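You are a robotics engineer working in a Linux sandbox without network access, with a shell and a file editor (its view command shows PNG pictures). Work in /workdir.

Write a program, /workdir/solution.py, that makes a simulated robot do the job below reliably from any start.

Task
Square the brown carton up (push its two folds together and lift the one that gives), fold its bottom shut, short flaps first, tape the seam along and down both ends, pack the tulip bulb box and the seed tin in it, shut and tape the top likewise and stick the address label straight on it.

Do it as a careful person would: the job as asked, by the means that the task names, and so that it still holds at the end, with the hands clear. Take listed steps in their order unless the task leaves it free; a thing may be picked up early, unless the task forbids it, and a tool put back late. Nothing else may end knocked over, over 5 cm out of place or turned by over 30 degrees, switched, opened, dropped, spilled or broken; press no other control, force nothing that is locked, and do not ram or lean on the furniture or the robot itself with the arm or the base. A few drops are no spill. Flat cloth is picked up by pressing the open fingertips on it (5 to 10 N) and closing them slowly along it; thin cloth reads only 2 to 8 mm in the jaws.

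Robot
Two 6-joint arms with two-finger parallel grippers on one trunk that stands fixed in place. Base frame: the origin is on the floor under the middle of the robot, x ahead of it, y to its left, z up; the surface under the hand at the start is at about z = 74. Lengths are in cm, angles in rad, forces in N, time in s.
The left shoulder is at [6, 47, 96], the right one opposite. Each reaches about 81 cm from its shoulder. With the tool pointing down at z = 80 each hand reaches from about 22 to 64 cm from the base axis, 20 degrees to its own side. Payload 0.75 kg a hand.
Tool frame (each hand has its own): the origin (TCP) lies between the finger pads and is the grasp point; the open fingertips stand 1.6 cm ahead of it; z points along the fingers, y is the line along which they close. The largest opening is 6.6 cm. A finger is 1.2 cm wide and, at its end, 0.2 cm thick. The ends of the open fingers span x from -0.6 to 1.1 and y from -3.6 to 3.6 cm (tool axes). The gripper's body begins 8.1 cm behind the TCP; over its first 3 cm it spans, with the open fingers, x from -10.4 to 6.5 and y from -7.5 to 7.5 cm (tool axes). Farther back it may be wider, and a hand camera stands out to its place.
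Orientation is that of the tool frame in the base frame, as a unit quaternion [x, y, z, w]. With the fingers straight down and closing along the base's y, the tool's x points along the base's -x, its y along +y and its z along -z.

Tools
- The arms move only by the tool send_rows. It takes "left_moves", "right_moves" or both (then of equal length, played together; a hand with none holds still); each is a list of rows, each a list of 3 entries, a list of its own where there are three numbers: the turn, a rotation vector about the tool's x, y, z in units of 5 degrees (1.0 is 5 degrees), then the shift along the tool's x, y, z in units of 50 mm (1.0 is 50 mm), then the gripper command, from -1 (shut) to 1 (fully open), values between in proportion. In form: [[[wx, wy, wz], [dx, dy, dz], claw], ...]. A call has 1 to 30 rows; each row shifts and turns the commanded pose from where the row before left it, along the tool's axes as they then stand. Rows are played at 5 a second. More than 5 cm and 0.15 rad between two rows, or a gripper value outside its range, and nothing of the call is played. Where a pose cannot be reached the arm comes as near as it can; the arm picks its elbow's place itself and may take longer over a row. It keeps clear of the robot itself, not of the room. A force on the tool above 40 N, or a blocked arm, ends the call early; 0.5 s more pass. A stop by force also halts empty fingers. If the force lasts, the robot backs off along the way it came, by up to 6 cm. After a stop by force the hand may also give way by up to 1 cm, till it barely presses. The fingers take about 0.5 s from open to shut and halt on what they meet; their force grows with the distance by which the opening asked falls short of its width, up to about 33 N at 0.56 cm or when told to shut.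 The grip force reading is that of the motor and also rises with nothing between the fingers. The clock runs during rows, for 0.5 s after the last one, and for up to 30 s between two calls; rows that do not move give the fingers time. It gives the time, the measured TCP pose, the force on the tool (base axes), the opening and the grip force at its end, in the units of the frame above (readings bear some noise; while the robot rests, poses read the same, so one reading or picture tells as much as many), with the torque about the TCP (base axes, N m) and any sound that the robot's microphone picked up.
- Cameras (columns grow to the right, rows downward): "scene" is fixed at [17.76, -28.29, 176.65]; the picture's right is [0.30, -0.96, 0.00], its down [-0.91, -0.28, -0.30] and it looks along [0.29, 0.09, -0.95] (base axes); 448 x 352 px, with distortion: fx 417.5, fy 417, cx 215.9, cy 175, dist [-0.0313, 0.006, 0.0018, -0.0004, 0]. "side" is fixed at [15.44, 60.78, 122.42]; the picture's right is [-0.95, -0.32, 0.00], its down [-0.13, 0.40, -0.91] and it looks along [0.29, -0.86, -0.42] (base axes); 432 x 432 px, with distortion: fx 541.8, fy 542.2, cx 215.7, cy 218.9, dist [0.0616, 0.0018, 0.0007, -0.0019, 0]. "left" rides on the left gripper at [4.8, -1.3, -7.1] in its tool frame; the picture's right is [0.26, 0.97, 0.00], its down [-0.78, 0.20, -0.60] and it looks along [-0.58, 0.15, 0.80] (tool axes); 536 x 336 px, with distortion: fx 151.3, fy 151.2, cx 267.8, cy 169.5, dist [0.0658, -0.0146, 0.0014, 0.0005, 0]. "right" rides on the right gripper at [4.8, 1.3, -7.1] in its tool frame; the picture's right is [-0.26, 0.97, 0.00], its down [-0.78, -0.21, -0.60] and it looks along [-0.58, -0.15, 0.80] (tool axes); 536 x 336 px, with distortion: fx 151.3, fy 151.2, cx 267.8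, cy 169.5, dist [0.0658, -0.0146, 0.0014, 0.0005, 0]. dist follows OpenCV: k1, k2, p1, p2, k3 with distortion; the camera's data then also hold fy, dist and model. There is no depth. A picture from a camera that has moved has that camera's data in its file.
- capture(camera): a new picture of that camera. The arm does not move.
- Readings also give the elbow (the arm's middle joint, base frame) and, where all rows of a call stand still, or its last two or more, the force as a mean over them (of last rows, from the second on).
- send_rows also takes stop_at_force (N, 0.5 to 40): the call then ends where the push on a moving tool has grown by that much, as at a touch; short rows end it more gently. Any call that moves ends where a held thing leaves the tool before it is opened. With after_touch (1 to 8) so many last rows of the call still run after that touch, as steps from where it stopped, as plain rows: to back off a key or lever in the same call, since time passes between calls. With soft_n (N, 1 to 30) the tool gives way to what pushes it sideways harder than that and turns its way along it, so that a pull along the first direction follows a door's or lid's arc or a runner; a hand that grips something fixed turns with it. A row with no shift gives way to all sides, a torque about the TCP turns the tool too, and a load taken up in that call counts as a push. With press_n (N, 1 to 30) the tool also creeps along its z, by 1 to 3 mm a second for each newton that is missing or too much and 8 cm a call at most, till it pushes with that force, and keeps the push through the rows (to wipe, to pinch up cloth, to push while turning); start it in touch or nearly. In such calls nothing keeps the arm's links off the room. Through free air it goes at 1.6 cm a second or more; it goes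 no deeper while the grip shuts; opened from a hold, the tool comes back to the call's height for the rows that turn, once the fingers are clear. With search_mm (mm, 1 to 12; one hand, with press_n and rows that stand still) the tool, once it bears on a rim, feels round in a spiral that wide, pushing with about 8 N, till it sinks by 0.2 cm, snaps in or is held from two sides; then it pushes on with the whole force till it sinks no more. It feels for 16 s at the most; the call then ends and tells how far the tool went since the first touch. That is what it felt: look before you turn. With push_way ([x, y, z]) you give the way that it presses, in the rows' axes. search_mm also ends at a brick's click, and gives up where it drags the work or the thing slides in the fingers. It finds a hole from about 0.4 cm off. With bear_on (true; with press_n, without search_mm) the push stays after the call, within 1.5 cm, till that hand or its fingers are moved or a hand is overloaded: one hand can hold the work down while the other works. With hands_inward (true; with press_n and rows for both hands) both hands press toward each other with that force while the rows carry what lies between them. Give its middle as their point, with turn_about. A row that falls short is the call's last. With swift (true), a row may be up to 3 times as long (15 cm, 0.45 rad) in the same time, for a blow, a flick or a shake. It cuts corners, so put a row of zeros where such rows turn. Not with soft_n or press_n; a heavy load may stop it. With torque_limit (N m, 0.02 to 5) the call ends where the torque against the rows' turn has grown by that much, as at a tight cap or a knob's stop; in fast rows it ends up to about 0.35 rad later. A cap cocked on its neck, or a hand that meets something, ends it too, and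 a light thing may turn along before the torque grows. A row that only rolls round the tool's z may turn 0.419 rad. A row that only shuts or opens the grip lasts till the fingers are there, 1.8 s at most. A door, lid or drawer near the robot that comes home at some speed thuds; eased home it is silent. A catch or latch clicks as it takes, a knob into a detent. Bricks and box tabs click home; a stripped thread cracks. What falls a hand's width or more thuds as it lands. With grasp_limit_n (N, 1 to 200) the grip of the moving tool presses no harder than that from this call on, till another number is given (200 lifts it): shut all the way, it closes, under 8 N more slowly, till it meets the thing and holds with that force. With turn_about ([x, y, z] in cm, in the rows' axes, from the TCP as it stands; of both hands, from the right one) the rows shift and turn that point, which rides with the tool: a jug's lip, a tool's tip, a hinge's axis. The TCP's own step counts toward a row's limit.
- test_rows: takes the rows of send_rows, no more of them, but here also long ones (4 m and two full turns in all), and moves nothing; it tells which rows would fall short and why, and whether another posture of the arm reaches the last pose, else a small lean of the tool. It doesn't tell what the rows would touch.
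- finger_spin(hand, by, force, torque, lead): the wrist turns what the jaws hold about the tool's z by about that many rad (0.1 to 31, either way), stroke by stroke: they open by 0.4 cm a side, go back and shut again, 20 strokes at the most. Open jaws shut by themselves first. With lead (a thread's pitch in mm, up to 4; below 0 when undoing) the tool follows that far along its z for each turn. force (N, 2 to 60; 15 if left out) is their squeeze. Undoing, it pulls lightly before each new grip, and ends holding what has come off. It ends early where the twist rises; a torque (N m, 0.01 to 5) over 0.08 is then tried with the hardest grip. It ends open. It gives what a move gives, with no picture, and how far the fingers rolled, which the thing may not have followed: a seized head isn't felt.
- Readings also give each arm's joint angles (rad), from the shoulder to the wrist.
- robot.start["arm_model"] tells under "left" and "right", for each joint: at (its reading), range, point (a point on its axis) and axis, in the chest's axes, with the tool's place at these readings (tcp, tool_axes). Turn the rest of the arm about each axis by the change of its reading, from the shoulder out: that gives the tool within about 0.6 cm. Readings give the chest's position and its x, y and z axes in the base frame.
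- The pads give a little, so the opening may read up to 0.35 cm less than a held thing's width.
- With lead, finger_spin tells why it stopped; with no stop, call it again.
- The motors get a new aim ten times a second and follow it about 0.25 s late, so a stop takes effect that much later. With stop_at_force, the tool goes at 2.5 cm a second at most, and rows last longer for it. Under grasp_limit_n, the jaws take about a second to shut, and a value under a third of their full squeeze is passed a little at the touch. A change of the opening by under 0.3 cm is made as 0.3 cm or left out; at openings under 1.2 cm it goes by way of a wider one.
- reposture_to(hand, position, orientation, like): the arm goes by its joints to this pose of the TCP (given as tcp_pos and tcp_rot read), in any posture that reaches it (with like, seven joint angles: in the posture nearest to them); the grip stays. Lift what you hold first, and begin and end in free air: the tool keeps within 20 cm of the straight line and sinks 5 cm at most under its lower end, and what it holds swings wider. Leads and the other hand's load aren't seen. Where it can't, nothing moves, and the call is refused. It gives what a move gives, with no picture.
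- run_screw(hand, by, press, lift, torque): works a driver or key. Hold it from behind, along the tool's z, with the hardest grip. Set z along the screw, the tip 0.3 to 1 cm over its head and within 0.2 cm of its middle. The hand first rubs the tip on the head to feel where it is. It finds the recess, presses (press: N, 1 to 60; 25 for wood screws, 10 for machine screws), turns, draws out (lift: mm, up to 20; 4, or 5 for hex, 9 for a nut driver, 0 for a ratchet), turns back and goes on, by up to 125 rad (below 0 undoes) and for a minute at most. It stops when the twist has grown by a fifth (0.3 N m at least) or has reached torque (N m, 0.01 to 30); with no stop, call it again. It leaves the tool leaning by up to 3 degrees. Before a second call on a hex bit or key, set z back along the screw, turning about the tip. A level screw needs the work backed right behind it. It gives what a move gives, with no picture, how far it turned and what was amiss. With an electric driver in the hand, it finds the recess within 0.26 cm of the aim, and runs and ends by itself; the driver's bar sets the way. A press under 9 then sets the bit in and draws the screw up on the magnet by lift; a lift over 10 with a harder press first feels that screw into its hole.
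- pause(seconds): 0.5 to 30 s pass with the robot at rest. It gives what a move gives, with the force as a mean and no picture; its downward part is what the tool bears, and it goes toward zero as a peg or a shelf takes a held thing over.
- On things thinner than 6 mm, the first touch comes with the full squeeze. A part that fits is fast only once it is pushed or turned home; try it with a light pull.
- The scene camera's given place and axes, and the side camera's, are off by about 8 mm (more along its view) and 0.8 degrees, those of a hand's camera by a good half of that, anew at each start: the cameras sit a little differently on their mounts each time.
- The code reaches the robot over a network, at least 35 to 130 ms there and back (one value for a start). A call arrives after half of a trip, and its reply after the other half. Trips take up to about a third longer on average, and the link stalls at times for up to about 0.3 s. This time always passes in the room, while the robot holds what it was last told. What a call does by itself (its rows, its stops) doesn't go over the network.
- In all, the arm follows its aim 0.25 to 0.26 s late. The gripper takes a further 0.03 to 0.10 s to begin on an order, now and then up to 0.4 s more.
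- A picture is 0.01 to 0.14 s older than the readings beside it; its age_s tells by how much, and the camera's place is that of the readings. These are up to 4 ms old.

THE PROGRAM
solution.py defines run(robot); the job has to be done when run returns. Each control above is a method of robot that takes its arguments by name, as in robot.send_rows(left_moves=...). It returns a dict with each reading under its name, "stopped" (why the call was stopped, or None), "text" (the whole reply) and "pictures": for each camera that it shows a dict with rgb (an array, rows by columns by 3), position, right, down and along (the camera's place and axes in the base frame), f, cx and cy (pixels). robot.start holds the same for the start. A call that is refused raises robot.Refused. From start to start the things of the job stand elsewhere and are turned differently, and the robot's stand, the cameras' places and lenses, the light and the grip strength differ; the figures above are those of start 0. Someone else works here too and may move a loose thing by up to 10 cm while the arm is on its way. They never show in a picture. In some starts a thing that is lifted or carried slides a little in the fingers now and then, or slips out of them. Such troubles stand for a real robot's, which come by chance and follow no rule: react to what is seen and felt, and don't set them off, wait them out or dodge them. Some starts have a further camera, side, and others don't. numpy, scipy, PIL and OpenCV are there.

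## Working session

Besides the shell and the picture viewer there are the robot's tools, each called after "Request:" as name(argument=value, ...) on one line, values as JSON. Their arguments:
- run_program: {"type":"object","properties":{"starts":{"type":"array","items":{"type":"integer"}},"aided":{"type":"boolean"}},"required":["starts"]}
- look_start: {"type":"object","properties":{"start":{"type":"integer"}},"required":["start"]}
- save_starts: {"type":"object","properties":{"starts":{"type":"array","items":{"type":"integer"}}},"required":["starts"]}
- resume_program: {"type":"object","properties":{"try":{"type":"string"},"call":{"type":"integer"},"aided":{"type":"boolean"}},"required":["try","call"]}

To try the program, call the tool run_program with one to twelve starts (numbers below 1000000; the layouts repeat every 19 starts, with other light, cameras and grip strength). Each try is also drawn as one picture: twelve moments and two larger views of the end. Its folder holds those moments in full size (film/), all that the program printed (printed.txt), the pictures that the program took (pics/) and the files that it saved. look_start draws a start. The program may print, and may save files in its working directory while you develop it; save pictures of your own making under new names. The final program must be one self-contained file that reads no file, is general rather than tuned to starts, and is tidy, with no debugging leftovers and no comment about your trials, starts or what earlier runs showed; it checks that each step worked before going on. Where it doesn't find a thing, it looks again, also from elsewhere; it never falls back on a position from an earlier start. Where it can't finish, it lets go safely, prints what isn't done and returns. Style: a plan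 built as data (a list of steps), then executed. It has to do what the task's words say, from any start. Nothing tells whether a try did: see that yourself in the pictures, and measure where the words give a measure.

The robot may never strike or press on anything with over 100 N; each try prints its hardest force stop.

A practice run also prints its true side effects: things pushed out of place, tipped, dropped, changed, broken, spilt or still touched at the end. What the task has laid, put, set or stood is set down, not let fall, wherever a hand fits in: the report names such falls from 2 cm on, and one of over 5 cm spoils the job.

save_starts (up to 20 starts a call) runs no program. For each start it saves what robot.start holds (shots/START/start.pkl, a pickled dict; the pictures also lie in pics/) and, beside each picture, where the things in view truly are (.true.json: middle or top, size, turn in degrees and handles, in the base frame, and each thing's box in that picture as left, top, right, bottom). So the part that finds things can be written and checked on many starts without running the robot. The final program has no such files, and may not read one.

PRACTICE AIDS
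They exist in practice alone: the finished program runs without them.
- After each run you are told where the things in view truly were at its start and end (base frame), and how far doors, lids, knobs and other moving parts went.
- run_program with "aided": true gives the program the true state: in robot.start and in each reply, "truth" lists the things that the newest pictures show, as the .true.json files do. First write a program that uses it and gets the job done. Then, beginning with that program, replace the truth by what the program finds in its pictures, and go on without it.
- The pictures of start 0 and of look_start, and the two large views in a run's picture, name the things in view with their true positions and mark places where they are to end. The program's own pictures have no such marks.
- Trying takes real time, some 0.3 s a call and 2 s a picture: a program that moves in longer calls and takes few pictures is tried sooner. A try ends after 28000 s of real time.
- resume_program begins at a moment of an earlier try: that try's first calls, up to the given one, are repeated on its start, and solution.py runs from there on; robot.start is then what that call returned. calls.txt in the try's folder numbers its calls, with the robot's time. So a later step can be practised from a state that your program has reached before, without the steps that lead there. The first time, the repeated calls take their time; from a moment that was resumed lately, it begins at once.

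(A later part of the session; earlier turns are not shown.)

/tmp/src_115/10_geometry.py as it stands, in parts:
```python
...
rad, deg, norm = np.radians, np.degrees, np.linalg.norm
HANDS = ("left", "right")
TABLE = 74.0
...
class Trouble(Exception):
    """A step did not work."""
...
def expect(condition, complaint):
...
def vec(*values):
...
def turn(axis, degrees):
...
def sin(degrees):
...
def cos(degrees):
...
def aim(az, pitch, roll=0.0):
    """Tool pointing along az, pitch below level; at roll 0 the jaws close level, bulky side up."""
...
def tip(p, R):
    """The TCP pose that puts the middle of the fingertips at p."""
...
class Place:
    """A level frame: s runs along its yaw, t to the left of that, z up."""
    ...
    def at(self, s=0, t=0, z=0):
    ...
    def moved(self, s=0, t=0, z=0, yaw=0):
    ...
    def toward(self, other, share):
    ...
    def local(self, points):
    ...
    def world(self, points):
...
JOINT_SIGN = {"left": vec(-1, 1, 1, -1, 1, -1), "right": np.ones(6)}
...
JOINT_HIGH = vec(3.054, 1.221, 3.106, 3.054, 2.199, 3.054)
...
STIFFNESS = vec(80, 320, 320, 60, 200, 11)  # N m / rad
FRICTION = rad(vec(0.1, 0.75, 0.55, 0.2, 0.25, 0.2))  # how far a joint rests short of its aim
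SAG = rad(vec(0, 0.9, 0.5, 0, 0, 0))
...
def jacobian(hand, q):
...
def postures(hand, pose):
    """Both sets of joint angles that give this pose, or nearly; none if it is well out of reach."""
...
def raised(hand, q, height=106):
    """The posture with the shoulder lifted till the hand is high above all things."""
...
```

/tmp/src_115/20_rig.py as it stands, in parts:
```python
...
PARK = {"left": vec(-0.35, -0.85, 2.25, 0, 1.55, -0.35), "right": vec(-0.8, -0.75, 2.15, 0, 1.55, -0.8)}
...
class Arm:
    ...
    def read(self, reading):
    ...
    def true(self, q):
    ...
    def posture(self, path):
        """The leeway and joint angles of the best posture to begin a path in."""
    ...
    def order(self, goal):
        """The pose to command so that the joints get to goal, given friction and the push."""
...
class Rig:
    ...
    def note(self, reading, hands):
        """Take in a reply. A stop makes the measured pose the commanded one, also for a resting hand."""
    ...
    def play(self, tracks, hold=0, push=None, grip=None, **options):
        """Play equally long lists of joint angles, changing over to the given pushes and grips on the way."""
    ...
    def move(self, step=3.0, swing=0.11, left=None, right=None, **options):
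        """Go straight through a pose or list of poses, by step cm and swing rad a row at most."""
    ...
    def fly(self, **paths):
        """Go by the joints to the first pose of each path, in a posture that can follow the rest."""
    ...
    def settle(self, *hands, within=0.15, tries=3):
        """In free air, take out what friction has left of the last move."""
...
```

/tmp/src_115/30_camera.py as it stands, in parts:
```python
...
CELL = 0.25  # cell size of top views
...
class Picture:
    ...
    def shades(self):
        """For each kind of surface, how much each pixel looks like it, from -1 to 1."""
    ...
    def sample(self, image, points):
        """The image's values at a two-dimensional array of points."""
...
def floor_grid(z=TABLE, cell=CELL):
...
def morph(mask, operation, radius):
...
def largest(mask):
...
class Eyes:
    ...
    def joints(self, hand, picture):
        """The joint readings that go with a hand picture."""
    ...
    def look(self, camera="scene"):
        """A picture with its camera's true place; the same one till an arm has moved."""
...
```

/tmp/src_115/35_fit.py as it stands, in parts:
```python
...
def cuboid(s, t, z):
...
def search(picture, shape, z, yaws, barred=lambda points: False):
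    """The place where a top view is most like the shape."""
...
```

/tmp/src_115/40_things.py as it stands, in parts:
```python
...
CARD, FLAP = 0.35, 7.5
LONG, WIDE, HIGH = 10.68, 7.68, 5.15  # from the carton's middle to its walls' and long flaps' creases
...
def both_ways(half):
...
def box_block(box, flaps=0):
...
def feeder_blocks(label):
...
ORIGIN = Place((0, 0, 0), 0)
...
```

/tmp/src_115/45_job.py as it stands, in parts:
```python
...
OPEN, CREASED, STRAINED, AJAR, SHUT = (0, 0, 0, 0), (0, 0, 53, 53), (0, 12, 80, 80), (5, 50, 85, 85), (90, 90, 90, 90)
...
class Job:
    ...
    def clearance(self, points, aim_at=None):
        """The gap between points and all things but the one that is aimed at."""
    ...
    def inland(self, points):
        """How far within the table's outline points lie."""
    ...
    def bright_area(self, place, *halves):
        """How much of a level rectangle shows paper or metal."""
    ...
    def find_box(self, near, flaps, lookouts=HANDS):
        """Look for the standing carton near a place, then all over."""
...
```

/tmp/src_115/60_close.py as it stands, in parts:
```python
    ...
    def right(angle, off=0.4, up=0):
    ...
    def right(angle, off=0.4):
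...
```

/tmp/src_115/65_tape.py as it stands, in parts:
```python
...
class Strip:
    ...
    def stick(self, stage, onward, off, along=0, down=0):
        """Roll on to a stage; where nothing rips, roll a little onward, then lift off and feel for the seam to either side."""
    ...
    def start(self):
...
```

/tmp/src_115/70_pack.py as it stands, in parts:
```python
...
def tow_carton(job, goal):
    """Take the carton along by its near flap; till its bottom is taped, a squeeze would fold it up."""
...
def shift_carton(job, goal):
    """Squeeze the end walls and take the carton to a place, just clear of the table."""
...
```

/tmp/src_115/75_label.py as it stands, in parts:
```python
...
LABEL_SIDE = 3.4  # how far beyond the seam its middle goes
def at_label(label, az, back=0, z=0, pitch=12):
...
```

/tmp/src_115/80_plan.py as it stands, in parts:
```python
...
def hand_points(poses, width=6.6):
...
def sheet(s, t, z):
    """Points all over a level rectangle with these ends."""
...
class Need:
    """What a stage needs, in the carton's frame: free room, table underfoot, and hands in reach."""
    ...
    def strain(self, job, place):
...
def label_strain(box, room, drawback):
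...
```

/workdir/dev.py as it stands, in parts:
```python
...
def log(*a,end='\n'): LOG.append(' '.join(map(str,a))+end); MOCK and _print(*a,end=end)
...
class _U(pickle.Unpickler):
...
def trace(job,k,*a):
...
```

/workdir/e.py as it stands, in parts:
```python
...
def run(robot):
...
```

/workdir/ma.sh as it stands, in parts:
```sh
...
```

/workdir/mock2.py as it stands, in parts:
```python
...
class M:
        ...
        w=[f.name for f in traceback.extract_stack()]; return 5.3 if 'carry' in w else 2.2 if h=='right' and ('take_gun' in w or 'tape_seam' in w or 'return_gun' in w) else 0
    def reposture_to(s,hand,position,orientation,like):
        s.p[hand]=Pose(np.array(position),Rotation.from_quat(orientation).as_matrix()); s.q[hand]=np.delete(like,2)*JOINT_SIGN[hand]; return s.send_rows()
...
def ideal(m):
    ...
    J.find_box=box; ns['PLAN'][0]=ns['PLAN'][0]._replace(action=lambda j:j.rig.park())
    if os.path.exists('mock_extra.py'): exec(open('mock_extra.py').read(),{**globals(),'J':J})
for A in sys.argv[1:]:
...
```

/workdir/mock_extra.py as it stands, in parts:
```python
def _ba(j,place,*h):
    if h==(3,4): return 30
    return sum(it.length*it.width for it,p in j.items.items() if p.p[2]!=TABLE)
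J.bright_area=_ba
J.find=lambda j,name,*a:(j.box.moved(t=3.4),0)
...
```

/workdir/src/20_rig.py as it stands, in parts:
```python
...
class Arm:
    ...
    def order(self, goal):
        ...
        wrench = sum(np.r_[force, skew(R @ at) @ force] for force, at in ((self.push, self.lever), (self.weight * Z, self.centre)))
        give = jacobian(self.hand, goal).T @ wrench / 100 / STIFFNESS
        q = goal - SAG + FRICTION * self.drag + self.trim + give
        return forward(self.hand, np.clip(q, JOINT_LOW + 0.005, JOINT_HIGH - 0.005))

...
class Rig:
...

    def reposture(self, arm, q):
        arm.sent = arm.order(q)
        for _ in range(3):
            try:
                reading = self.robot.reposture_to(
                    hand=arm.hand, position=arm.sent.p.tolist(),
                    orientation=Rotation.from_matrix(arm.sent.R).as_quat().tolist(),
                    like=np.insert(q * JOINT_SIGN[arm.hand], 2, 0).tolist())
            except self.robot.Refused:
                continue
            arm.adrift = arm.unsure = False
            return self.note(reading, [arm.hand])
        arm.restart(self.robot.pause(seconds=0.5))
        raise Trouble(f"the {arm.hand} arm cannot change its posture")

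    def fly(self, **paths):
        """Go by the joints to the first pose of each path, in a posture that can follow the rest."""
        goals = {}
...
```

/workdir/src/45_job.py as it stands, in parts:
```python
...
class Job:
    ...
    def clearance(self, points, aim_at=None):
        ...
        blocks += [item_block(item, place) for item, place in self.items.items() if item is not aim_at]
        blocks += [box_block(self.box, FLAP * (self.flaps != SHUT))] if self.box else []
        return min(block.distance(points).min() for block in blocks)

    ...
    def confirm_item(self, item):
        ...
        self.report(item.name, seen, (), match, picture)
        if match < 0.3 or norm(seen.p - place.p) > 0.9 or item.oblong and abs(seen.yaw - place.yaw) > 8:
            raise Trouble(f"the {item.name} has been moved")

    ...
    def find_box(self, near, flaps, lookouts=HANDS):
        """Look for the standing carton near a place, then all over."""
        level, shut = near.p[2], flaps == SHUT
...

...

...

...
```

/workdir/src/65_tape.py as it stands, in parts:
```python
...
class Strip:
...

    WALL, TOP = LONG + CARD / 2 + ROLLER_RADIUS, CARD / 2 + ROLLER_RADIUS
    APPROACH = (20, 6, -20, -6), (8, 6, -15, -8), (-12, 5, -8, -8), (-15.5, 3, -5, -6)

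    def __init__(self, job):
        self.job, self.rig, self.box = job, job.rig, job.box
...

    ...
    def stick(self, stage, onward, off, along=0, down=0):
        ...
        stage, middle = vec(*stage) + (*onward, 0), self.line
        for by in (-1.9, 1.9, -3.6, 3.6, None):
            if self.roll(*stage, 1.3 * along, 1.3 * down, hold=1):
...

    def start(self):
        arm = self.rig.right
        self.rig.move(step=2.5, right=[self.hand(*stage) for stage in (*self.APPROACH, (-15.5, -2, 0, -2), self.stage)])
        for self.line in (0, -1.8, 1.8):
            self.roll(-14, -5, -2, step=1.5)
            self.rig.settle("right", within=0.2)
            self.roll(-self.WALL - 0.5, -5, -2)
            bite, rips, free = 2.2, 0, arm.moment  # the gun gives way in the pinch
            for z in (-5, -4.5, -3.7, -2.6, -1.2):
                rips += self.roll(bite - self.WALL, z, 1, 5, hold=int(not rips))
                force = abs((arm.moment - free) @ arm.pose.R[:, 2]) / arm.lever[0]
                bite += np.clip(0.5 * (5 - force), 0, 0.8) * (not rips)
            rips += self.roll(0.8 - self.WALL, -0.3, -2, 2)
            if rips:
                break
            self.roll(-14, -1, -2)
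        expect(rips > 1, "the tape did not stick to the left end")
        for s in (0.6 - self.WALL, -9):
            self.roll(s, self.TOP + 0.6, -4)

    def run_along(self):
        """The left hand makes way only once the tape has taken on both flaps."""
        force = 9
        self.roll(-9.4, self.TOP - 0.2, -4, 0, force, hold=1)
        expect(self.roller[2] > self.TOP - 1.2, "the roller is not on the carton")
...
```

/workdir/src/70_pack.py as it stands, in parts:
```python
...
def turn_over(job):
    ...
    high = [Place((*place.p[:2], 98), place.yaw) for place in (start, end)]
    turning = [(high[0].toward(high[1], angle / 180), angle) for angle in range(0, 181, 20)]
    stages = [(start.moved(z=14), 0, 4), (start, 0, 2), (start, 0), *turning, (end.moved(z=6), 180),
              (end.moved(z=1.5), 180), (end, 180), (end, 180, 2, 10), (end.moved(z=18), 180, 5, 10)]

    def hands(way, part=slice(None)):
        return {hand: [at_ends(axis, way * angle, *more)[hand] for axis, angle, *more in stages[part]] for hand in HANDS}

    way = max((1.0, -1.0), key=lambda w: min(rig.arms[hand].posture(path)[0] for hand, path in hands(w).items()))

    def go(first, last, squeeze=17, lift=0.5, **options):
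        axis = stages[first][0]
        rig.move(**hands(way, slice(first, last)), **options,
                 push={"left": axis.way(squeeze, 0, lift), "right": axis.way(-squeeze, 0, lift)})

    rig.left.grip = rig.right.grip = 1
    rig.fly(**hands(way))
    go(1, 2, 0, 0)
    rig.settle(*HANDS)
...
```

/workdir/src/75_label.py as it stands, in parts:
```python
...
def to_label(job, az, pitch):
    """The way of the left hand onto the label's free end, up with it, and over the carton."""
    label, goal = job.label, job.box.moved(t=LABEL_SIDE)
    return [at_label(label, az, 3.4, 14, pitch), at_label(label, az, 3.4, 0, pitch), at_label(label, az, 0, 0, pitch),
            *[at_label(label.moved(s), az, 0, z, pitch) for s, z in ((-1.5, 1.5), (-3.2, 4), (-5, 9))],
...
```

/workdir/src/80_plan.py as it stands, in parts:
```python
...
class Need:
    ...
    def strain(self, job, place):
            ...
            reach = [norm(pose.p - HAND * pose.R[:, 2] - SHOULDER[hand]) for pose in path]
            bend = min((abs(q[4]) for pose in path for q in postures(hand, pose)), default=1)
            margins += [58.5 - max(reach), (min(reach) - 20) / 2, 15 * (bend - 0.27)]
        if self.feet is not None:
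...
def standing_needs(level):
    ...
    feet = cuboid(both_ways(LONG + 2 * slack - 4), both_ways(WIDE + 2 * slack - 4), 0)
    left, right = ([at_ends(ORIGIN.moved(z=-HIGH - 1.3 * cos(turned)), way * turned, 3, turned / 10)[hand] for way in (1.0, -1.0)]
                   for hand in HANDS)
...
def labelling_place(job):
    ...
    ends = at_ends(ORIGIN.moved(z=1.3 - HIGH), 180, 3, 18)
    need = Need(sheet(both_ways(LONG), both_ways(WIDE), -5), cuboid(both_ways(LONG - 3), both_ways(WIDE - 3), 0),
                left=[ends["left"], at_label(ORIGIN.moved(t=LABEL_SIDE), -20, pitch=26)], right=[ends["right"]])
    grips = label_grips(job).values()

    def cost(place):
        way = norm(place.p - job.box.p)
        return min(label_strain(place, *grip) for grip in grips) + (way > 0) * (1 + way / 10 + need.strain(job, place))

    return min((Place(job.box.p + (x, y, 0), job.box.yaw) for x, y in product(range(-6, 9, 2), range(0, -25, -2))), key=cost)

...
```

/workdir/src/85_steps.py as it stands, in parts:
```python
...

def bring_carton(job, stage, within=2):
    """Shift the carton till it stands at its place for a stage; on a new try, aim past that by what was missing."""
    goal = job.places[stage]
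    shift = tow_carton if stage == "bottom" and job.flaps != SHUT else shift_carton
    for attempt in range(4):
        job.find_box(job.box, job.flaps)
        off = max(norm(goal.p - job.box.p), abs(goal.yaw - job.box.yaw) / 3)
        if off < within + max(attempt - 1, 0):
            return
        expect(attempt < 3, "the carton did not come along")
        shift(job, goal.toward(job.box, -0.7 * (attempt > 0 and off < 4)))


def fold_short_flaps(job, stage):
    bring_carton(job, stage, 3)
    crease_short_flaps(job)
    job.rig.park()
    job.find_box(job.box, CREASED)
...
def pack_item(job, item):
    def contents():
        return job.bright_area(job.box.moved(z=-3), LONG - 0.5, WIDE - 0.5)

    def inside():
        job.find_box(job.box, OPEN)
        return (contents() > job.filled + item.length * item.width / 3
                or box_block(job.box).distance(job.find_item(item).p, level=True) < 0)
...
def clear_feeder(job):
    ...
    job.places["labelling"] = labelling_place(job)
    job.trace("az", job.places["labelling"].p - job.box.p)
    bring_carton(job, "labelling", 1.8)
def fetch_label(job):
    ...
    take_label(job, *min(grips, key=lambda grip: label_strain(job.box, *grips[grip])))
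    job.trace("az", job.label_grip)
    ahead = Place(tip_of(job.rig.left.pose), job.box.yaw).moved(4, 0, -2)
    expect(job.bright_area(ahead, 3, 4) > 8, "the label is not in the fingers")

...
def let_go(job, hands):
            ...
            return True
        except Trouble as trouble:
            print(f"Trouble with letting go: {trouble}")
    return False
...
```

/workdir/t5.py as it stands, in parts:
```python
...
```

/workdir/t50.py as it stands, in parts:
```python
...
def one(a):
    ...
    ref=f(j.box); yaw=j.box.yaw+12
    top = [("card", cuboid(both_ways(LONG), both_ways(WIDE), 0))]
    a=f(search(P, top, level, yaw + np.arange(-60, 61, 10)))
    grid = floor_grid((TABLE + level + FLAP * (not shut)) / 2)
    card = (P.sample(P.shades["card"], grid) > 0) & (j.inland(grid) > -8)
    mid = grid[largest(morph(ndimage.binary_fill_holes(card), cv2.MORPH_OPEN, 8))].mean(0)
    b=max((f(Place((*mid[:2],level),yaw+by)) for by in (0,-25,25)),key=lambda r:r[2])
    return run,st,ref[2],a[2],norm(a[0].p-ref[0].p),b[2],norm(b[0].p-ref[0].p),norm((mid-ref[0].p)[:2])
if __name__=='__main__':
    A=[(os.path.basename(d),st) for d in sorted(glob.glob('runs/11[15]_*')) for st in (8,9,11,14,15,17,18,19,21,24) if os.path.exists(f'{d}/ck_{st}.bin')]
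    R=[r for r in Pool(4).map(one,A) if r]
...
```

```bash
cd /workdir && cat > /tmp/e1.py <<'E'
from ed import *
func('70','at_ends','''
def at_ends(axis, angle, off=0, steeper=0, lead=-10):
    """Both hands at the end walls, on the axis that the carton has been turned about by angle; the left one is ahead by lead."""
    return {hand: tip(axis.at(side * (LONG + CARD / 2 + off)),
                      turn(axis.way(1), roll) @ aim(axis.yaw + 90 + 90 * side, pitch * cos(roll), 180))
            for hand, side, pitch, roll in (("left", -1, 15 + steeper, angle + lead), ("right", 1, 20 + steeper / 2, angle))}
''')
sub('70','''    turning = [(high[0].toward(high[1], angle / 180), angle) for angle in range(0, 181, 20)]
    stages = [(start.moved(z=14), 0, 4), (start, 0, 2), (start, 0), *turning, (end.moved(z=6), 180),
              (end.moved(z=1.5), 180), (end, 180), (end, 180, 2, 10), (end.moved(z=18), 180, 5, 10)]

    def hands(way, part=slice(None)):
        return {hand: [at_ends(axis, way * angle, *more)[hand] for axis, angle, *more in stages[part]] for hand in HANDS}

    way = max((1.0, -1.0), key=lambda w: min(rig.arms[hand].posture(path)[0] for hand, path in hands(w).items()))

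    def go(first, last, squeeze=17, lift=0.5, **options):
        axis = stages[first][0]
        rig.move(**hands(way, slice(first, last)), **options,
                 push={"left": axis.way(squeeze, 0, lift), "right": axis.way(-squeeze, 0, lift)})

    rig.left.grip = rig.right.grip = 1
    rig.fly(**hands(way))
''','''    turning = [(high[0].toward(high[1], angle / 180), angle, 0, 0) for angle in range(0, 181, 20)]
    stages = [(start.moved(z=14), 0, 4, 0), (start, 0, 2, 0), (start, 0, 0, 0), *turning,
              *[(end.moved(z=z), 180, off, steeper) for z, off, steeper in ((6, 0, 0), (1.5, 0, 0), (0, 0, 0), (0, 2, 10), (18, 5, 10))]]

    def hands(way, least):
        return {hand: [at_ends(axis, way * angle, off, max(steeper, least), 15 * way)[hand] for axis, angle, off, steeper in stages]
                for hand in HANDS}

    def merit(how):
        paths = hands(*how)
        job.trace("az", how, [rig.arms[hand].posture(paths[hand])[0] * 10 for hand in HANDS], job.clearance(hand_points(paths["left"]), job.box))
        return min(*[rig.arms[hand].posture(paths[hand])[0] for hand in HANDS], 0.1,
                   0.07 * job.clearance(hand_points(paths["left"]), job.box)) - how[1] / 400

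    def go(first, last, squeeze=17, lift=0.5, **options):
        axis = stages[first][0]
        rig.move(**{hand: paths[hand][first:last] for hand in HANDS}, **options,
                 push={"left": axis.way(squeeze, 0, lift), "right": axis.way(-squeeze, 0, lift)})

    paths = hands(*max(product((1, -1), (0, 7, 14)), key=merit))
    rig.left.grip = rig.right.grip = 1
    rig.fly(**paths)
''')
sub('45','''        blocks += [box_block(self.box, FLAP * (self.flaps != SHUT))] if self.box else []''','''        blocks += [box_block(self.box, FLAP * (self.flaps != SHUT))] if self.box not in (None, aim_at) else []''')
sub('80','''way * turned, 3, turned / 10)[hand] for way in (1.0, -1.0)]''','''way * turned, 3, turned / 10, 15 * way)[hand] for way in (1, -1)]''')
sub('80','''            bend = min((abs(q[4]) for pose in path for q in postures(hand, pose)), default=1)
            margins += [58.5 - max(reach), (min(reach) - 20) / 2, 15 * (bend - 0.27)]''','''            joints = vec(PARK[hand], *[q - job.rig.arms[hand].offset for pose in path for q in postures(hand, pose)])
            margins += [58.5 - max(reach), (min(reach) - 20) / 2, 15 * (np.abs(joints[:, 4]).min() - 0.25),
                        30 * (JOINT_HIGH[1] - 0.07 - joints[:, 1].max())]''')
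sub('45','''        top = [("card", cuboid(both_ways(LONG), both_ways(WIDE), 0))]

        def seek(picture):
            guesses = near, search(picture, top, level, near.yaw + np.arange(-60, 61, 10))
''','''        grid = floor_grid((TABLE + level + FLAP * (not shut)) / 2)

        def seek(picture):
            card = (picture.sample(picture.shades["card"], grid) > 0) & (self.inland(grid) > -8)
            outline = largest(morph(ndimage.binary_fill_holes(card), cv2.MORPH_OPEN, 8))
            guesses = [near] + [Place((*grid[outline, :2].mean(0), level), near.yaw + by) for by in (0, -25, 25) if outline.any()]
''')
sub('45','"""Look for the standing carton near a place, then all over."""','"""Look for the standing carton near a place, and where the most card shows."""')
func('45','    bright_area','''
    def cover(self, shade, place, *halves):
        """How much of a level rectangle shows a shade, and how much does not."""
        picture, points = self.eyes.look(), place.world(cuboid(*[np.arange(-half, half, CELL) for half in halves], 0))
        shown = picture.sample(picture.shades[shade], points[None]) > 0.5
        self.trace("floor", shown.sum() * CELL**2, (~shown).sum() * CELL**2)
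        return shown.sum() * CELL**2, (~shown).sum() * CELL**2
''')
sub('85','job.bright_area(job.box.moved(z=-3), LONG - 0.5, WIDE - 0.5)','job.cover("card", job.box.moved(z=-3), LONG - 0.5, WIDE - 0.5)[1]')
sub('85','job.filled + item.length * item.width / 3','job.filled + item.length * item.width / 2.2')
sub('85','job.bright_area(ahead, 3, 4) > 8','job.cover("metal", ahead, 3, 4)[0] > 8')
sub('45','if match < 0.3 or norm(seen.p','if match < 0.6 or norm(seen.p')
func('85','bring_carton','''
def bring_carton(job, stage, within=2):
    """Shift the carton till it stands at its place for a stage, or nearly."""
    goal = job.places[stage]
    for attempt in range(5):
        job.find_box(job.box, job.flaps)
        (along, aside, _), turned = job.box.local(goal.p), abs(goal.yaw - job.box.yaw)
        if max(np.hypot(along, aside), turned / 3) < within + max(attempt - 2, 0):
            return
        expect(attempt < 4, "the carton did not come along")
        if job.flaps != SHUT and stage == "bottom":
            tow_carton(job, goal)
        elif job.flaps != SHUT and abs(aside) > max(abs(along), turned / 4):
            tow_carton(job, job.box.moved(t=aside))
        else:
            shift_carton(job, goal)
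''')
sub('80','''        return min(label_strain(place, *grip) for grip in grips) + (way > 0) * (1 + way / 10 + need.strain(job, place))

    return min((Place(job.box.p + (x, y, 0), job.box.yaw) for x, y in product(range(-6, 9, 2), range(0, -25, -2))), key=cost)''',
'''        return (min(label_strain(place, *grip) for grip in grips) + laying.strain(job, place)
                + (way > 0) * (1 + way / 10 + sliding.strain(job, place)))

    return min((job.box.moved(yaw=by / 2).moved(way, yaw=by / 2) for way, by in [(0, 0), *product(range(3, 20, 2), range(-40, 11, 10))]), key=cost)''')
sub('80','''    need = Need(sheet(both_ways(LONG), both_ways(WIDE), -5), cuboid(both_ways(LONG - 3), both_ways(WIDE - 3), 0),
                left=[ends["left"], at_label(ORIGIN.moved(t=LABEL_SIDE), -20, pitch=26)], right=[ends["right"]])
''','''    sliding = Need(sheet(both_ways(LONG), both_ways(WIDE), -5), cuboid(both_ways(LONG - 3), both_ways(WIDE - 3), 0),
                   left=[ends["left"]], right=[ends["right"]])
    laying = Need(Z, left=[at_label(ORIGIN.moved(t=LABEL_SIDE), -20, pitch=26)])
''')
sub('85','''job.trace("az", job.places["labelling"].p - job.box.p)''','''job.trace("az", job.box.local(job.places["labelling"].p), job.places["labelling"].yaw - job.box.yaw)''')
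sub('85','''job.trace("az", job.label_grip)''','''job.trace("az", job.label_grip, label_strain(job.box, *grips[job.label_grip]), grips[job.label_grip][1], 10 * job.rig.left.posture([at_label(job.box.moved(t=LABEL_SIDE), job.label_grip[0], 0, 0.6, 26)])[0])''')
sub('mock_extra.py','''def _ba(j,place,*h):
    if h==(3,4): return 30
    return sum(it.length*it.width for it,p in j.items.items() if p.p[2]!=TABLE)
J.bright_area=_ba''','''def _ba(j,shade,place,*h):
    return 30,sum(it.length*it.width for it,p in j.items.items() if p.p[2]!=TABLE)
J.cover=_ba''')
E
PYTHONPATH=. python3 /tmp/e1.py && python3 mk.py e.py && sed -n 70,100p mock2.py; grep -h -A1 "^   az" runs/1[01][0-9]_*/log.txt | grep "see \(tulip\|seed\)" | grep "m=0.[0-7]" | cut -c1-100 | sort -t= -k2 | uniq
```

```text
    G=json.load(open('guns.json'))
    def gun(j): g=G[str(A)]; j.gun=Place((*g[:2],GUN_LEVEL),g[2])
    J.find_lying_carton=lying; J.find_item=item; J.find_label=label; J.find_gun=gun; J.confirm_item=lambda j,it:0; J.find_gun_in_hand=lambda j:0
    def box(j,near,*a,**k): j.box=near; j.flaps=a[0]; return 0
    J.find_box=box; ns['PLAN'][0]=ns['PLAN'][0]._replace(action=lambda j:j.rig.park())
    if os.path.exists('mock_extra.py'): exec(open('mock_extra.py').read(),{**globals(),'J':J})
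for A in sys.argv[1:]:
    m=M(A); ideal(m); o=io.StringIO(); t0=time.time()
    try:
        with contextlib.redirect_stdout(o): ns['run'](m)
        print(A,'calls',m.n,'rows',m.rows,f'{time.time()-t0:.0f}s',m.near,*[l for l in o.getvalue().split('\n') if l.startswith(('Trouble','GAVE'))or os.environ.get('P') and l.startswith(('   places','   az','   pinch'))],sep=' ')
    except Exception as e:
        print(A,o.getvalue()[-300:]); print(''.join(traceback.format_exception(e)[2:])[-900:])
    if os.environ.get('V'): print(o.getvalue())
   see tulip bulb box (39.1,-7.3,83)  m=0.00 #65 err [ 4.6 -6.2] -3
   see tulip bulb box (37.0,4.0,52)  m=0.00 #65 err [-0.5 -7.4] -2
   see tulip bulb box (27.7,3.5,147)  m=0.00 #65 err [-5.5  6.6] 1
   see tulip bulb box (52.0,31.9,92)  m=0.00 #683 err [-7.4  6.8] -3
   see tulip bulb box (40.8,-4.4,-4)  m=0.03 #65 err [ 5.1 -5. ] -1
   see tulip bulb box (33.9,12.7,59)  m=0.06 #62 err [-3.6  2.3] 4
   see tulip bulb box (37.7,29.8,172)  m=0.58 #449 err [-6.2  1.3] 0
   see tulip bulb box (50.4,26.0,1)  m=0.78 #408 err [-0.   0.5] -0
```

```bash
cd /workdir && python3 -c "
from ed import *
sub('45','if match < 0.6 or norm(seen.p','if match < 0.65 or norm(seen.p')" && python3 mk.py e.py && nproc && P=1 ./ma.sh > /tmp/ma.txt; python3 - <<'E'
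import re
for l in open('/tmp/ma.txt'):
    l=re.sub(r'\s+',' ',l)
    turn=re.findall(r'az \[ ?(-?1) +(\d+)\] \[(.*?)\] (\S+)',l)
    print(l.split()[0],re.search(r'\{.*?\}',l).group(0),' '.join(f"{a}/{b}:{min(map(float,c.split())):.1f},{d}" for a,b,c,d in turn if b!='7'),'|',' '.join(l.split(' az ')[-2:]))
E
```

```text
2
0 {7.stand_carton r stand: 0.5, 25.take_label l box: -0.1} 1/0:2.2,2.0 1/14:0.9,2.2 -1/0:-0.6,2.7 -1/14:-0.9,3.2 | [0. 0. 0.] 0.0 [-40 12] 1.6 1.0 3.7 
1 {7.stand_carton r stand: 0.6, 25.take_label l room5: 0.01, 26.stick_label l room5: 0.01} 1/0:2.2,1.8 1/14:0.9,2.2 -1/0:-0.4,2.1 -1/14:-0.8,2.6 | [ 2.9 -0.8 0. ] -30.0 [-20 12] 3.6 3.5 0.4 
2 {25.take_label l box: 0.4} 1/0:1.3,0.7 1/14:0.3,2.2 -1/0:1.3,1.4 -1/14:1.1,2.4 | [0. 0. 0.] 0.0 [-40 12] 1.2 1.0 3.4 
3 {7.stand_carton r stand: 0.5} 1/0:2.2,1.3 1/14:0.9,2.2 -1/0:-0.3,1.1 -1/14:-0.6,2.2 | [0. 0. 0.] 0.0 [-20 12] 0.0 0.0 5.2 
4 {7.stand_carton r stand: 0.5, 14.go r gun: 0.4} 1/0:2.2,1.3 1/14:0.9,2.2 -1/0:-0.3,1.0 -1/14:-0.6,2.2 | [0. 0. 0.] 0.0 [-20 12] 0.0 0.0 4.6 
5 {7.stand_carton r stand: 0.5, 25.take_label l box: 0.2, 26.stick_label l room5: 0.0} 1/0:2.2,1.3 1/14:0.9,2.2 -1/0:-0.3,1.6 -1/14:-0.6,2.2 | [ 9. -0.8 0. ] -10.0 [-20 12] 2.4 1.2 1.6 
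6 {7.stand_carton r stand: 0.3} 1/0:2.4,1.3 1/14:1.1,1.7 -1/0:0.0,1.6 -1/14:-0.2,2.2 | [0. 0. 0.] 0.0 [-20 20] 1.0 1.0 4.6 
7 {} 1/0:2.2,2.0 1/14:0.9,2.2 -1/0:-0.4,2.2 -1/14:-0.8,2.7 | [0. 0. 0.] 0.0 [-20 12] 0.0 0.0 4.6 
8 {7.stand_carton r stand: 0.5} 1/0:2.4,1.3 1/14:1.1,1.7 -1/0:0.0,1.6 -1/14:-0.2,2.2 | [0. 0. 0.] 0.0 [-30 12] 0.5 0.5 4.6 
9 {7.stand_carton r stand: 0.7} 1/0:2.2,1.3 1/14:0.9,2.2 -1/0:-0.3,1.6 -1/14:-0.6,2.2 | [0. 0. 0.] 0.0 [-20 12] 0.0 0.0 4.6 
10 {} 1/0:2.2,1.3 1/14:0.9,2.2 -1/0:-0.3,1.2 -1/14:-0.6,2.2 | [0. 0. 0.] 0.0 [-20 12] 0.0 0.0 4.6 
11 {2.carry l feeder: -0.1} 1/0:1.3,0.7 1/14:0.3,2.0 -1/0:1.0,1.7 -1/14:0.8,2.4 | [ 9. -0. 0.] 0.0 [-20 12] 0.0 0.0 1.6 
12 {} 1/0:2.4,1.3 1/14:1.1,1.7 -1/0:0.0,1.6 -1/14:-0.2,1.8 | [0. 0. 0.] 0.0 [-20 20] 1.0 1.0 5.2 
13 {6.overbend_carton l feeder: 0.2, 10.shift_hold l room1: 0.01, 10.shift_hold l room2: 0.01, 12.shift_hold l room2: 0.01, 12.shift_hold l room1: 0.01} 1/0:-0.9,0.5 1/14:-3.1,0.8 -1/0:2.0,2.0 -1/14:1.8,2.8 | 2.6 12.0 Trouble with fold the tops far long flap: the left hand cannot work at [31. -8. 97.] Trouble with fold the tops far long flap: the left hand cannot work at [31. -8. 97.] Trouble with fold the tops far long flap: the left hand cannot work at [31. -8. 97.] Trouble with fold the tops far long flap: the left hand cannot work at [31. -8. 97.] GAVE UP at 19 
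14 {7.stand_carton r stand: 0.3} 1/0:2.4,1.8 1/14:1.0,1.7 -1/0:-0.1,2.1 -1/14:-0.4,2.6 | [0. 0. 0.] 0.0 [-30 12] 0.6 0.5 4.6 
15 {} 1/0:2.2,1.3 1/14:0.9,2.2 -1/0:-0.3,1.0 -1/14:-0.6,2.2 | [0. 0. 0.] 0.0 [-20 12] 0.0 0.0 5.2 
16 {} 1/0:2.0,0.7 1/14:0.5,2.2 -1/0:-0.9,2.3 -1/14:-1.3,3.2 | [0. 0. 0.] 0.0 [-20 12] 0.1 0.0 4.6 
17 {6.overbend_carton l feeder: 0.1, 17.shift_carton l feeder: -1.5, 25.take_label l stand: -0.7} 1/0:-0.3,0.8 1/14:0.7,0.7 -1/0:0.6,0.0 -1/14:0.5,1.2 | [0. 0. 0.] 0.0 [-10 28] 10.3 10.3 4.6 
18 {7.stand_carton r stand: 0.5} 1/0:2.2,1.3 1/14:0.9,2.2 -1/0:-0.3,1.6 -1/14:-0.6,2.0 | [ 4.9 -0.9 0. ] -20.0 [-20 12] 0.0 0.0 0.8 
```

```bash
cd /workdir && cat > t51.py <<'E'
# top views of layouts with grid
from t13 import *
import sys
ims=[]
for n in sys.argv[1:]:
    P=load(sorted(glob.glob(f'shots/{n}/pics/*scene.png'))[0][:-4])
    x,y=np.meshgrid(np.arange(80,10,-0.2),np.arange(45,-83,-0.2),indexing='ij'); g=np.stack([x,y,0*x+76],-1)
    im=Image.fromarray(P.sample(P.rgb,g)); d=ImageDraw.Draw(im); px=lambda p:((45-p[1])*5,(80-p[0])*5)
    for X_ in range(20,80,10):
        for Y_ in range(-80,50,10):
            u,v=px((X_,Y_)); d.point([(u+a,v+b) for a in(0,1) for b in(0,1)],fill=(255,255,0))
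            if X_==20 or Y_==40: d.text((u+2,v),f"{X_ if Y_==40 else Y_}",fill=(255,255,0))
    T={}
    for f in sorted(glob.glob(f'shots/{n}/pics/*.true.json')): T.update({t['name']:t for t in json.load(open(f))['things']})
    l=T['address label']; L=Place(l['centre'],l['yaw']+90)
    for b in feeder_blocks(L): d.polygon([px(b.place.at(a*b.half[0],c*b.half[1])) for a,c in((1,1),(1,-1),(-1,-1),(-1,1))],outline=(255,0,255))
    d.line([px((17.8,45)),px((17.8,-83))],fill=(255,0,0)); d.text((5,5),f"{n} label {pl(L)}",fill=(255,0,0)); ims.append(im)
sheet_of(ims,2)
E
python3 t51.py 13 17 5 1 18 2; grep -o "^1[37] .\|places {[^}]*}" /tmp/ma.txt | grep -A1 "^1[37]"
```

```text
13 3
places {gun: (29.1,-63.6,13), flat: (32.0,-10.0,-66), bottom: (30.9,-14.7,-76), packing: (28.7,-6.4,-87), top: (31.7,-16.5,-80)}
--
17 4
places {gun: (28.7,-56.1,10), flat: (42.0,-2.0,-90), bottom: (36.6,-13.1,-63), packing: (27.9,-9.9,-89), top: (36.3,-10.0,-70)}
```

View /workdir/v/a.png

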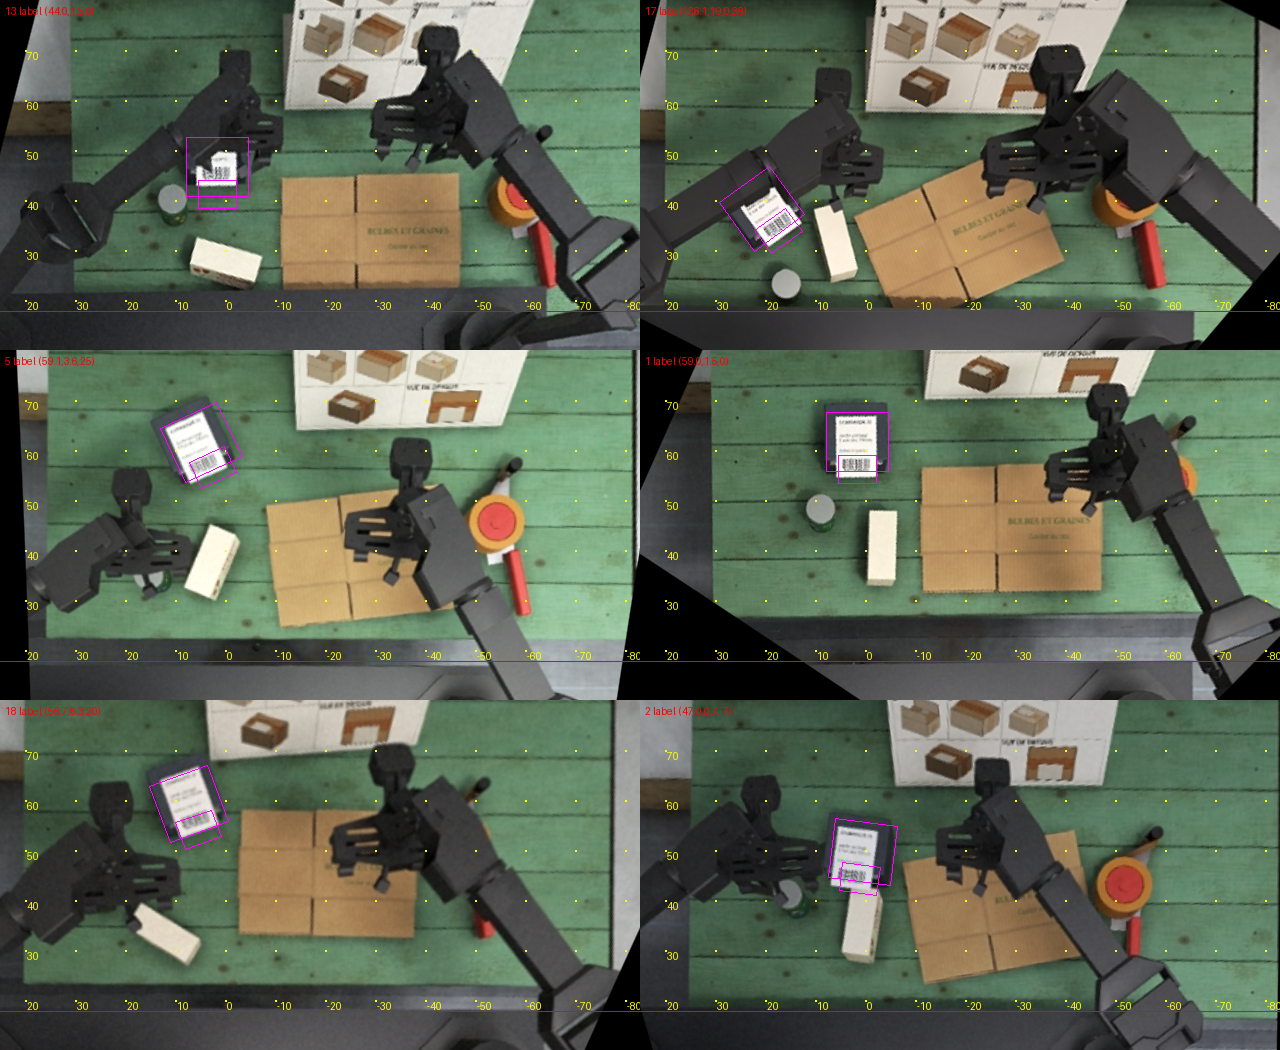

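```bash
cd /workdir && cat > /tmp/e2.py <<'E'
from ed import *
sub('85','''        elif job.flaps != SHUT and abs(aside) > max(abs(along), turned / 4):''','''        elif job.flaps != SHUT and max(abs(along), turned / 3) < min(abs(aside), 3):''')
sub('80','''            margins += [58.5 - max(reach), (min(reach) - 20) / 2, 15 * (np.abs(joints[:, 4]).min() - 0.25),
                        30 * (JOINT_HIGH[1] - 0.07 - joints[:, 1].max())]''','''            margins += [58.5 - max(reach), 5 * (60 - max(reach)), (min(reach) - 20) / 2,
                        15 * (np.abs(joints[:, 4]).min() - 0.25), 30 * (JOINT_HIGH[1] - 0.07 - joints[:, 1].max())]''')
sub('75','''    label, goal = job.label, job.box.moved(t=LABEL_SIDE)
    return [at_label(label, az, 3.4, 14, pitch), at_label(label, az, 3.4, 0, pitch),''','''    label, goal, back = job.label, job.box.moved(t=LABEL_SIDE), 0.6 + 2.6 / cos(az) - 1.65 * sin(pitch)
    return [at_label(label, az, back, 14, pitch), at_label(label, az, back, 0, pitch),''')
func('65','    start','''
    def start(self):
        arm = self.rig.right
        self.rig.move(step=2.5, right=[self.hand(*stage) for stage in (*self.APPROACH, (-15.5, -2, 0, -2), self.stage)])
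        for self.line in (0, *self.ASIDE):
            self.roll(-14, -5, -2, step=1.5)
            self.rig.settle("right", within=0.2)
            self.roll(-self.WALL - 0.5, -5, -2)
            bite, rips, free = 2.2, 0, arm.moment  # the gun gives way in the pinch
            for z in (-5, -4.5, -3.9):
                rips += self.roll(bite - self.WALL, z, 1, 5, hold=int(not rips))
                force = abs((arm.moment - free) @ arm.pose.R[:, 2]) / arm.lever[0]
                bite += np.clip(0.5 * (5 - force), 0, 0.8) * (not rips)
            rips = rips or self.roll(-self.WALL - 1, -3.9, -2)
            if rips:
                break
        expect(rips, "the tape did not stick to the left end")
        if rips < 2:
            self.stick((bite - self.WALL, -3, 1), (0, 0.5), (-3.2, 0), 5)
        self.roll(bite - self.WALL, -1.2, 1, 5)
        self.roll(0.8 - self.WALL, -0.3, -2, 2)
        for s in (0.6 - self.WALL, -9):
            self.roll(s, self.TOP + 0.6, -4)
''')
sub('65','for by in (-1.9, 1.9, -3.6, 3.6, None):','for by in (*self.ASIDE, None):')
sub('65','''(-15.5, 3, -5, -6)
''','''(-15.5, 3, -5, -6)
    ASIDE = -1.4, 1.4, -3, 3
''')
func('20','    reposture','''
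    def reposture(self, arm, q):
        """Have the robot find a way to these joint angles; where it finds none, go halfway with the wrist as it is."""
        for _ in range(4):
            sent, goal, pose = arm.sent, arm.goal, arm.order(q)
            try:
                reading = self.robot.reposture_to(
                    hand=arm.hand, position=pose.p.tolist(), orientation=Rotation.from_matrix(pose.R).as_quat().tolist(),
                    like=np.insert(q * JOINT_SIGN[arm.hand], 2, 0).tolist())
            except self.robot.Refused:
                arm.goal = goal
                self.play({arm.hand: np.linspace(goal, raised(arm.hand, np.r_[(goal + q)[:3] / 2, goal[3:]], 110), 6)[1:]})
            else:
                arm.sent, arm.adrift, arm.unsure = pose, False, False
                return self.note(reading, [arm.hand])
        raise Trouble(f"the {arm.hand} arm cannot change its posture")
''')
sub('20','sent, goal, pose = arm.sent, arm.goal, arm.order(q)','goal, pose = arm.goal, arm.order(q)')
sub('70','''        job.trace("az", how, [rig.arms[hand].posture(paths[hand])[0] * 10 for hand in HANDS], job.clearance(hand_points(paths["left"]), job.box))
''','')
E
PYTHONPATH=. python3 /tmp/e2.py; grep -c REFUSED runs/1[01]*/log.txt | grep -v ":0" | tr '\n' ' '; P=1 python3 mk.py e.py 13 17 2 | sed "s/'//g; s/leaflet \[.*\]))\]//; s/  */ /g"
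```

```text
runs/107_start20/log.txt:1 runs/115_start62/log.txt:18 13 calls 430 rows 3054 19s {6.overbend_carton l feeder: 0.2, 10.shift_hold l room1: 0.01, 10.shift_hold l room2: 0.01, 12.shift_hold l room2: 0.01, 12.shift_hold l room1: 0.01, 25.take_label l box: 0.6} places {gun: (29.1,-63.6,13), flat: (32.0,-10.0,-66), bottom: (30.9,-14.7,-76), packing: (28.7,-6.4,-87), top: (30.2,-12.8,-80)} from (30.0,-11.3,-90) az 1.4 az 1.8 pinch [ 23 -30] 11.3 az 2.6 az 12.0 az [0. 0. 0.] 0.0 az [-20 20] 1.4 1.0 4.8
17 calls 428 rows 3048 19s {6.overbend_carton l feeder: 0.1, 17.shift_carton l feeder: 0.2, 25.take_label l stand: 0.0} places {gun: (28.7,-56.1,10), flat: (42.0,-2.0,-90), bottom: (36.6,-13.1,-63), packing: (27.9,-9.9,-89), top: (36.3,-10.0,-70)} from (25.8,-2.5,-66) az 3.1 az 1.5 pinch [13 0] 1.3 az 3.6 az 2.2 az [0. 0. 0.] 0.0 az [-10 28] 4.3 4.3 4.6
2 calls 426 rows 3028 18s {25.take_label l box: 0.4} places {gun: (29.8,-53.1,-2), flat: (32.0,-6.0,-92), bottom: (34.1,-13.3,-69), packing: (30.9,-6.5,-85), top: (32.8,-10.6,-77)} from (36.6,-9.6,-80) az 3.7 az 4.2 pinch [18 0] 1.8 az 2.6 az 4.3 az [0. 0. 0.] 0.0 az [-40 12] 1.2 1.0 3.4
```

```bash
cd /workdir && cat > /tmp/e3.py <<'E'
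from ed import *
sub('20','''        give = jacobian(self.hand, goal).T @ wrench / 100 / STIFFNESS
        q = goal - SAG + FRICTION * self.drag + self.trim + give
''','''        levers = jacobian(self.hand, goal)
        q = goal - SAG + FRICTION * self.drag + self.trim + levers.T @ wrench / 100 / STIFFNESS
        if q[1] > JOINT_HIGH[1]:  # the elbow lowers the hand where the shoulder cannot
            q[2] += (q[1] - JOINT_HIGH[1]) * levers[2, 1] / levers[2, 2]
''')
sub('85','''        except Trouble as trouble:
            print(f"Trouble with letting go''','''        except (Trouble, rig.robot.Refused) as trouble:
            print(f"Trouble with letting go''')
sub('85','''        except Trouble as trouble:
            print(f"Trouble with '{step''','''        except (Trouble, ValueError, job.rig.robot.Refused) as trouble:
            print(f"Trouble with '{step''')
E
PYTHONPATH=. python3 /tmp/e3.py; for s in 36 58 61; do echo == $s; grep -B6 -A1 "far flap did not fold" runs/115_start$s/log.txt | grep -v "see \|##\|==\| l tip" | sed 's/  */ /g' | cut -c1-150; done; cat t26.py | head -12
```

```text
== 36
 r tip [ 35.7 -12.3 90.6] err [-0.06 -0.15 -0.57] [-0.3 0.8 0.3] F [ 0. -0. -2.] w 5.52
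 leftB=98 leftW=88 rightB=110 c=[ 37.4 -11.7 88.3] yaw=-58 ez=0.18 a=[ 0.09 -0.16 -0.98]
 az 45 [-0.1 1.3 -0.1] 0.4
 az 70 [-0.3 3.5 -0.1] 0.4
Trouble with 'fold the bottom's far long flap': the far flap did not fold
== 58
 r tip [ 37.6 -14.7 90.1] err [-0.02 0.05 -0.35] [-0.2 -0.1 -0.4] F [1. 0. 4.] w 4.9
 leftB=97 leftW=89 rightB=92 c=[ 39.3 -13.3 86.6] yaw=-57 ez=0.00 a=[ 0. 0. -1.]
 az 70 [0.1 2.7 1.2] 0.4
Trouble with 'fold the bottom's far long flap': the far flap did not fold
== 61
 r tip [ 35.1 -12.2 90.5] err [ 0.07 -0.41 -0.5 ] [-1.1 0.6 -0.4] F [-0. -1. -1.] w 5.56
 leftB=103 leftW=88 rightB=110 c=[ 37.8 -11.3 88.4] yaw=-58 ez=0.20 a=[ 0.1 -0.17 -0.98]
 az 45 [-0.3 2.1 0. ] 0.4
 az 70 [-0.5 3.6 -0.6] 0.4
Trouble with 'fold the bottom's far long flap': the far flap did not fold
import numpy as np,glob,cv2,sys,re
exec(open('src/10_geometry.py').read())
np.set_printoptions(suppress=True,precision=1,linewidth=200,formatter={'float':lambda x:f"{x:4.1f}"})
for d in sorted(sum([glob.glob(f'runs/{a}_*') for a in sys.argv[1:]],[])):
  for st in (9,10,19,20):
    D=np.load(d+'/data.npy'); B=Place(vec(0,0,0),-60)
    D=D[(D[:,0]==st)&(D[:,2]==0)&(np.abs(norm(D[:,27:30],axis=1)-9)<0.01)][:4]
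    if len(D): print(d[5:],st,*[((tip_of(forward('left',r[3:9]))-tip_of(forward('left',r[15:21])))@B.R)[1:] for r in D])
```

```bash
cd /workdir && cat > t52.py <<'E'
import glob,re,sys,numpy as np
R=[]
for d in sorted(sum([glob.glob(f'runs/{a}_*') for a in sys.argv[1:]],[])):
    L=open(d+'/log.txt').read().split('\n')
    for i,l in enumerate(L):
        m=re.search(r'## (9|19) ',l)
        if not m: continue
        B=L[i+1:i+14]; e=[k for k,x in enumerate(B) if '##' in x]; B=B[:e[0]] if e else B
        r=[k for k,x in enumerate(B) if 'r tip' in x]
        if not r or 'c=[' not in B[r[0]+1]: continue
        x,y=B[r[0]],B[r[0]+1]; f=lambda s,k:np.array(re.search(k+r' ?\[(.*?)\]',s).group(1).split(),float)
        k='B' if m.group(1)=='9' else 'T'; a=[int(v) for v in re.findall(rf'(?:left|right){k}=(\d+)',y)]
        w=float(x.split()[-1])
        if w>6.3: continue
        R.append((k,w,round(f(x,'tip')[2]+f(x,'err')[2]-(91.75 if k=='B' else 84.4),1),int(f(x,'F')[2]),a,round(f(y,'c=')[2]-(86.6 if k=='B' else 79.2),1),d[5:].replace('start',''),'JAM'*any('did not fold' in z for z in B),'sink'*any(' az ' in z for z in B)))
for r in sorted(R): print(*r)
E
python3 t52.py 111 115 | pr -2 -t -w 130
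```

```text
B 4.44 -2.1 5 [94, 85] 0.0 111_45				 B 5.4 -1.6 0 [95, 94] 0.0 115_61
B 4.46 -2.1 4 [92, 90] 0.0 115_50				 B 5.5 -1.1 4 [94, 93] 0.0 115_58
B 4.52 -2.2 1 [92, 91] 0.0 111_43  sink				 B 5.52 -1.7 -2 [98, 110] 1.7 115_36 JAM sink
B 4.56 -2.4 3 [96, 92] 0.0 115_60				 B 5.56 -1.8 -1 [103, 110] 1.8 115_61 JAM sink
B 4.62 -2.3 2 [94, 94] 0.0 115_32				 T 4.5 -2.3 3 [98, 86] 0.0 111_45
B 4.62 -2.2 2 [96, 91] 0.0 115_65				 T 4.56 -2.2 5 [95, 89] 0.0 115_62
B 4.68 -1.8 5 [92, 89] 0.0 111_20				 T 4.6 -2.2 6 [92, 91] 0.0 115_59
B 4.73 -2.5 1 [97, 92] 0.1 111_36				 T 4.6 -1.9 7 [95, 83] 0.0 111_53
B 4.74 -2.1 4 [94, 90] 0.0 115_62				 T 4.64 -2.2 4 [97, 88] 0.0 115_50
B 4.9 -2.0 -1 [96, 92] 0.0 111_48  sink				 T 4.7 -2.1 4 [94, 91] 0.0 115_61
B 4.9 -2.0 4 [95, 89] 0.0 115_59				 T 4.76 -2.1 3 [96, 90] 0.0 111_43
B 4.9 -2.0 4 [97, 92] 0.0 115_58 JAM sink			 T 4.76 -1.9 3 [96, 88] 0.0 115_52
B 4.91 -2.8 2 [103, 110] 1.5 111_49 JAM sink			 T 4.83 -1.7 4 [91, 92] 0.0 115_58
B 4.96 -1.7 2 [94, 92] 0.0 115_64				 T 4.84 -1.9 2 [96, 90] 0.0 111_49
B 5.0 -1.8 0 [95, 91] 0.0 115_63				 T 4.9 -1.7 6 [94, 88] 0.0 111_48
B 5.11 -1.7 4 [91, 97] 0.1 111_49				 T 4.91 -1.9 3 [94, 93] 0.0 111_20
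B 5.11 -1.5 1 [91] 0.0 111_47					 T 4.91 -1.6 4 [94, 87] 0.0 111_47
B 5.2 -1.4 0 [95, 90] 0.0 111_54				 T 5.03 -1.7 2 [97, 88] 0.0 115_65
B 5.23 -1.3 2 [91, 93] 0.0 115_52				 T 5.04 -1.6 3 [96, 89] 0.0 111_54
B 5.28 -1.3 1 [93, 88] 0.0 111_53  sink				 T 5.08 -1.8 2 [97, 89] 0.0 115_63
B 5.35 -1.2 0 [92, 91] 0.0 115_36				 T 5.27 -2.0 0 [100, 94] 0.0 115_60
```

```bash
cd /workdir && python3 -c "
from ed import *
sub('60','rig.right.width - 6.55, -2.45','rig.right.width - 6.4, -2.35')
sub('60','push={\"right\": -4 * Z})','push={\"right\": -3 * Z})')" && python3 mk.py e.py 5 13
```

```text
5 calls 444 rows 3147 20s {'7.stand_carton r stand': 0.5, '25.take_label l box': 0.2, '26.stick_label l room5': 0.0}
13 calls 430 rows 3052 18s {'6.overbend_carton l feeder': 0.2, '10.shift_hold l room1': 0.01, '10.shift_hold l room2': 0.01, '12.shift_hold l room2': 0.01, '12.shift_hold l room1': 0.01, '25.take_label l box': 0.6}
```

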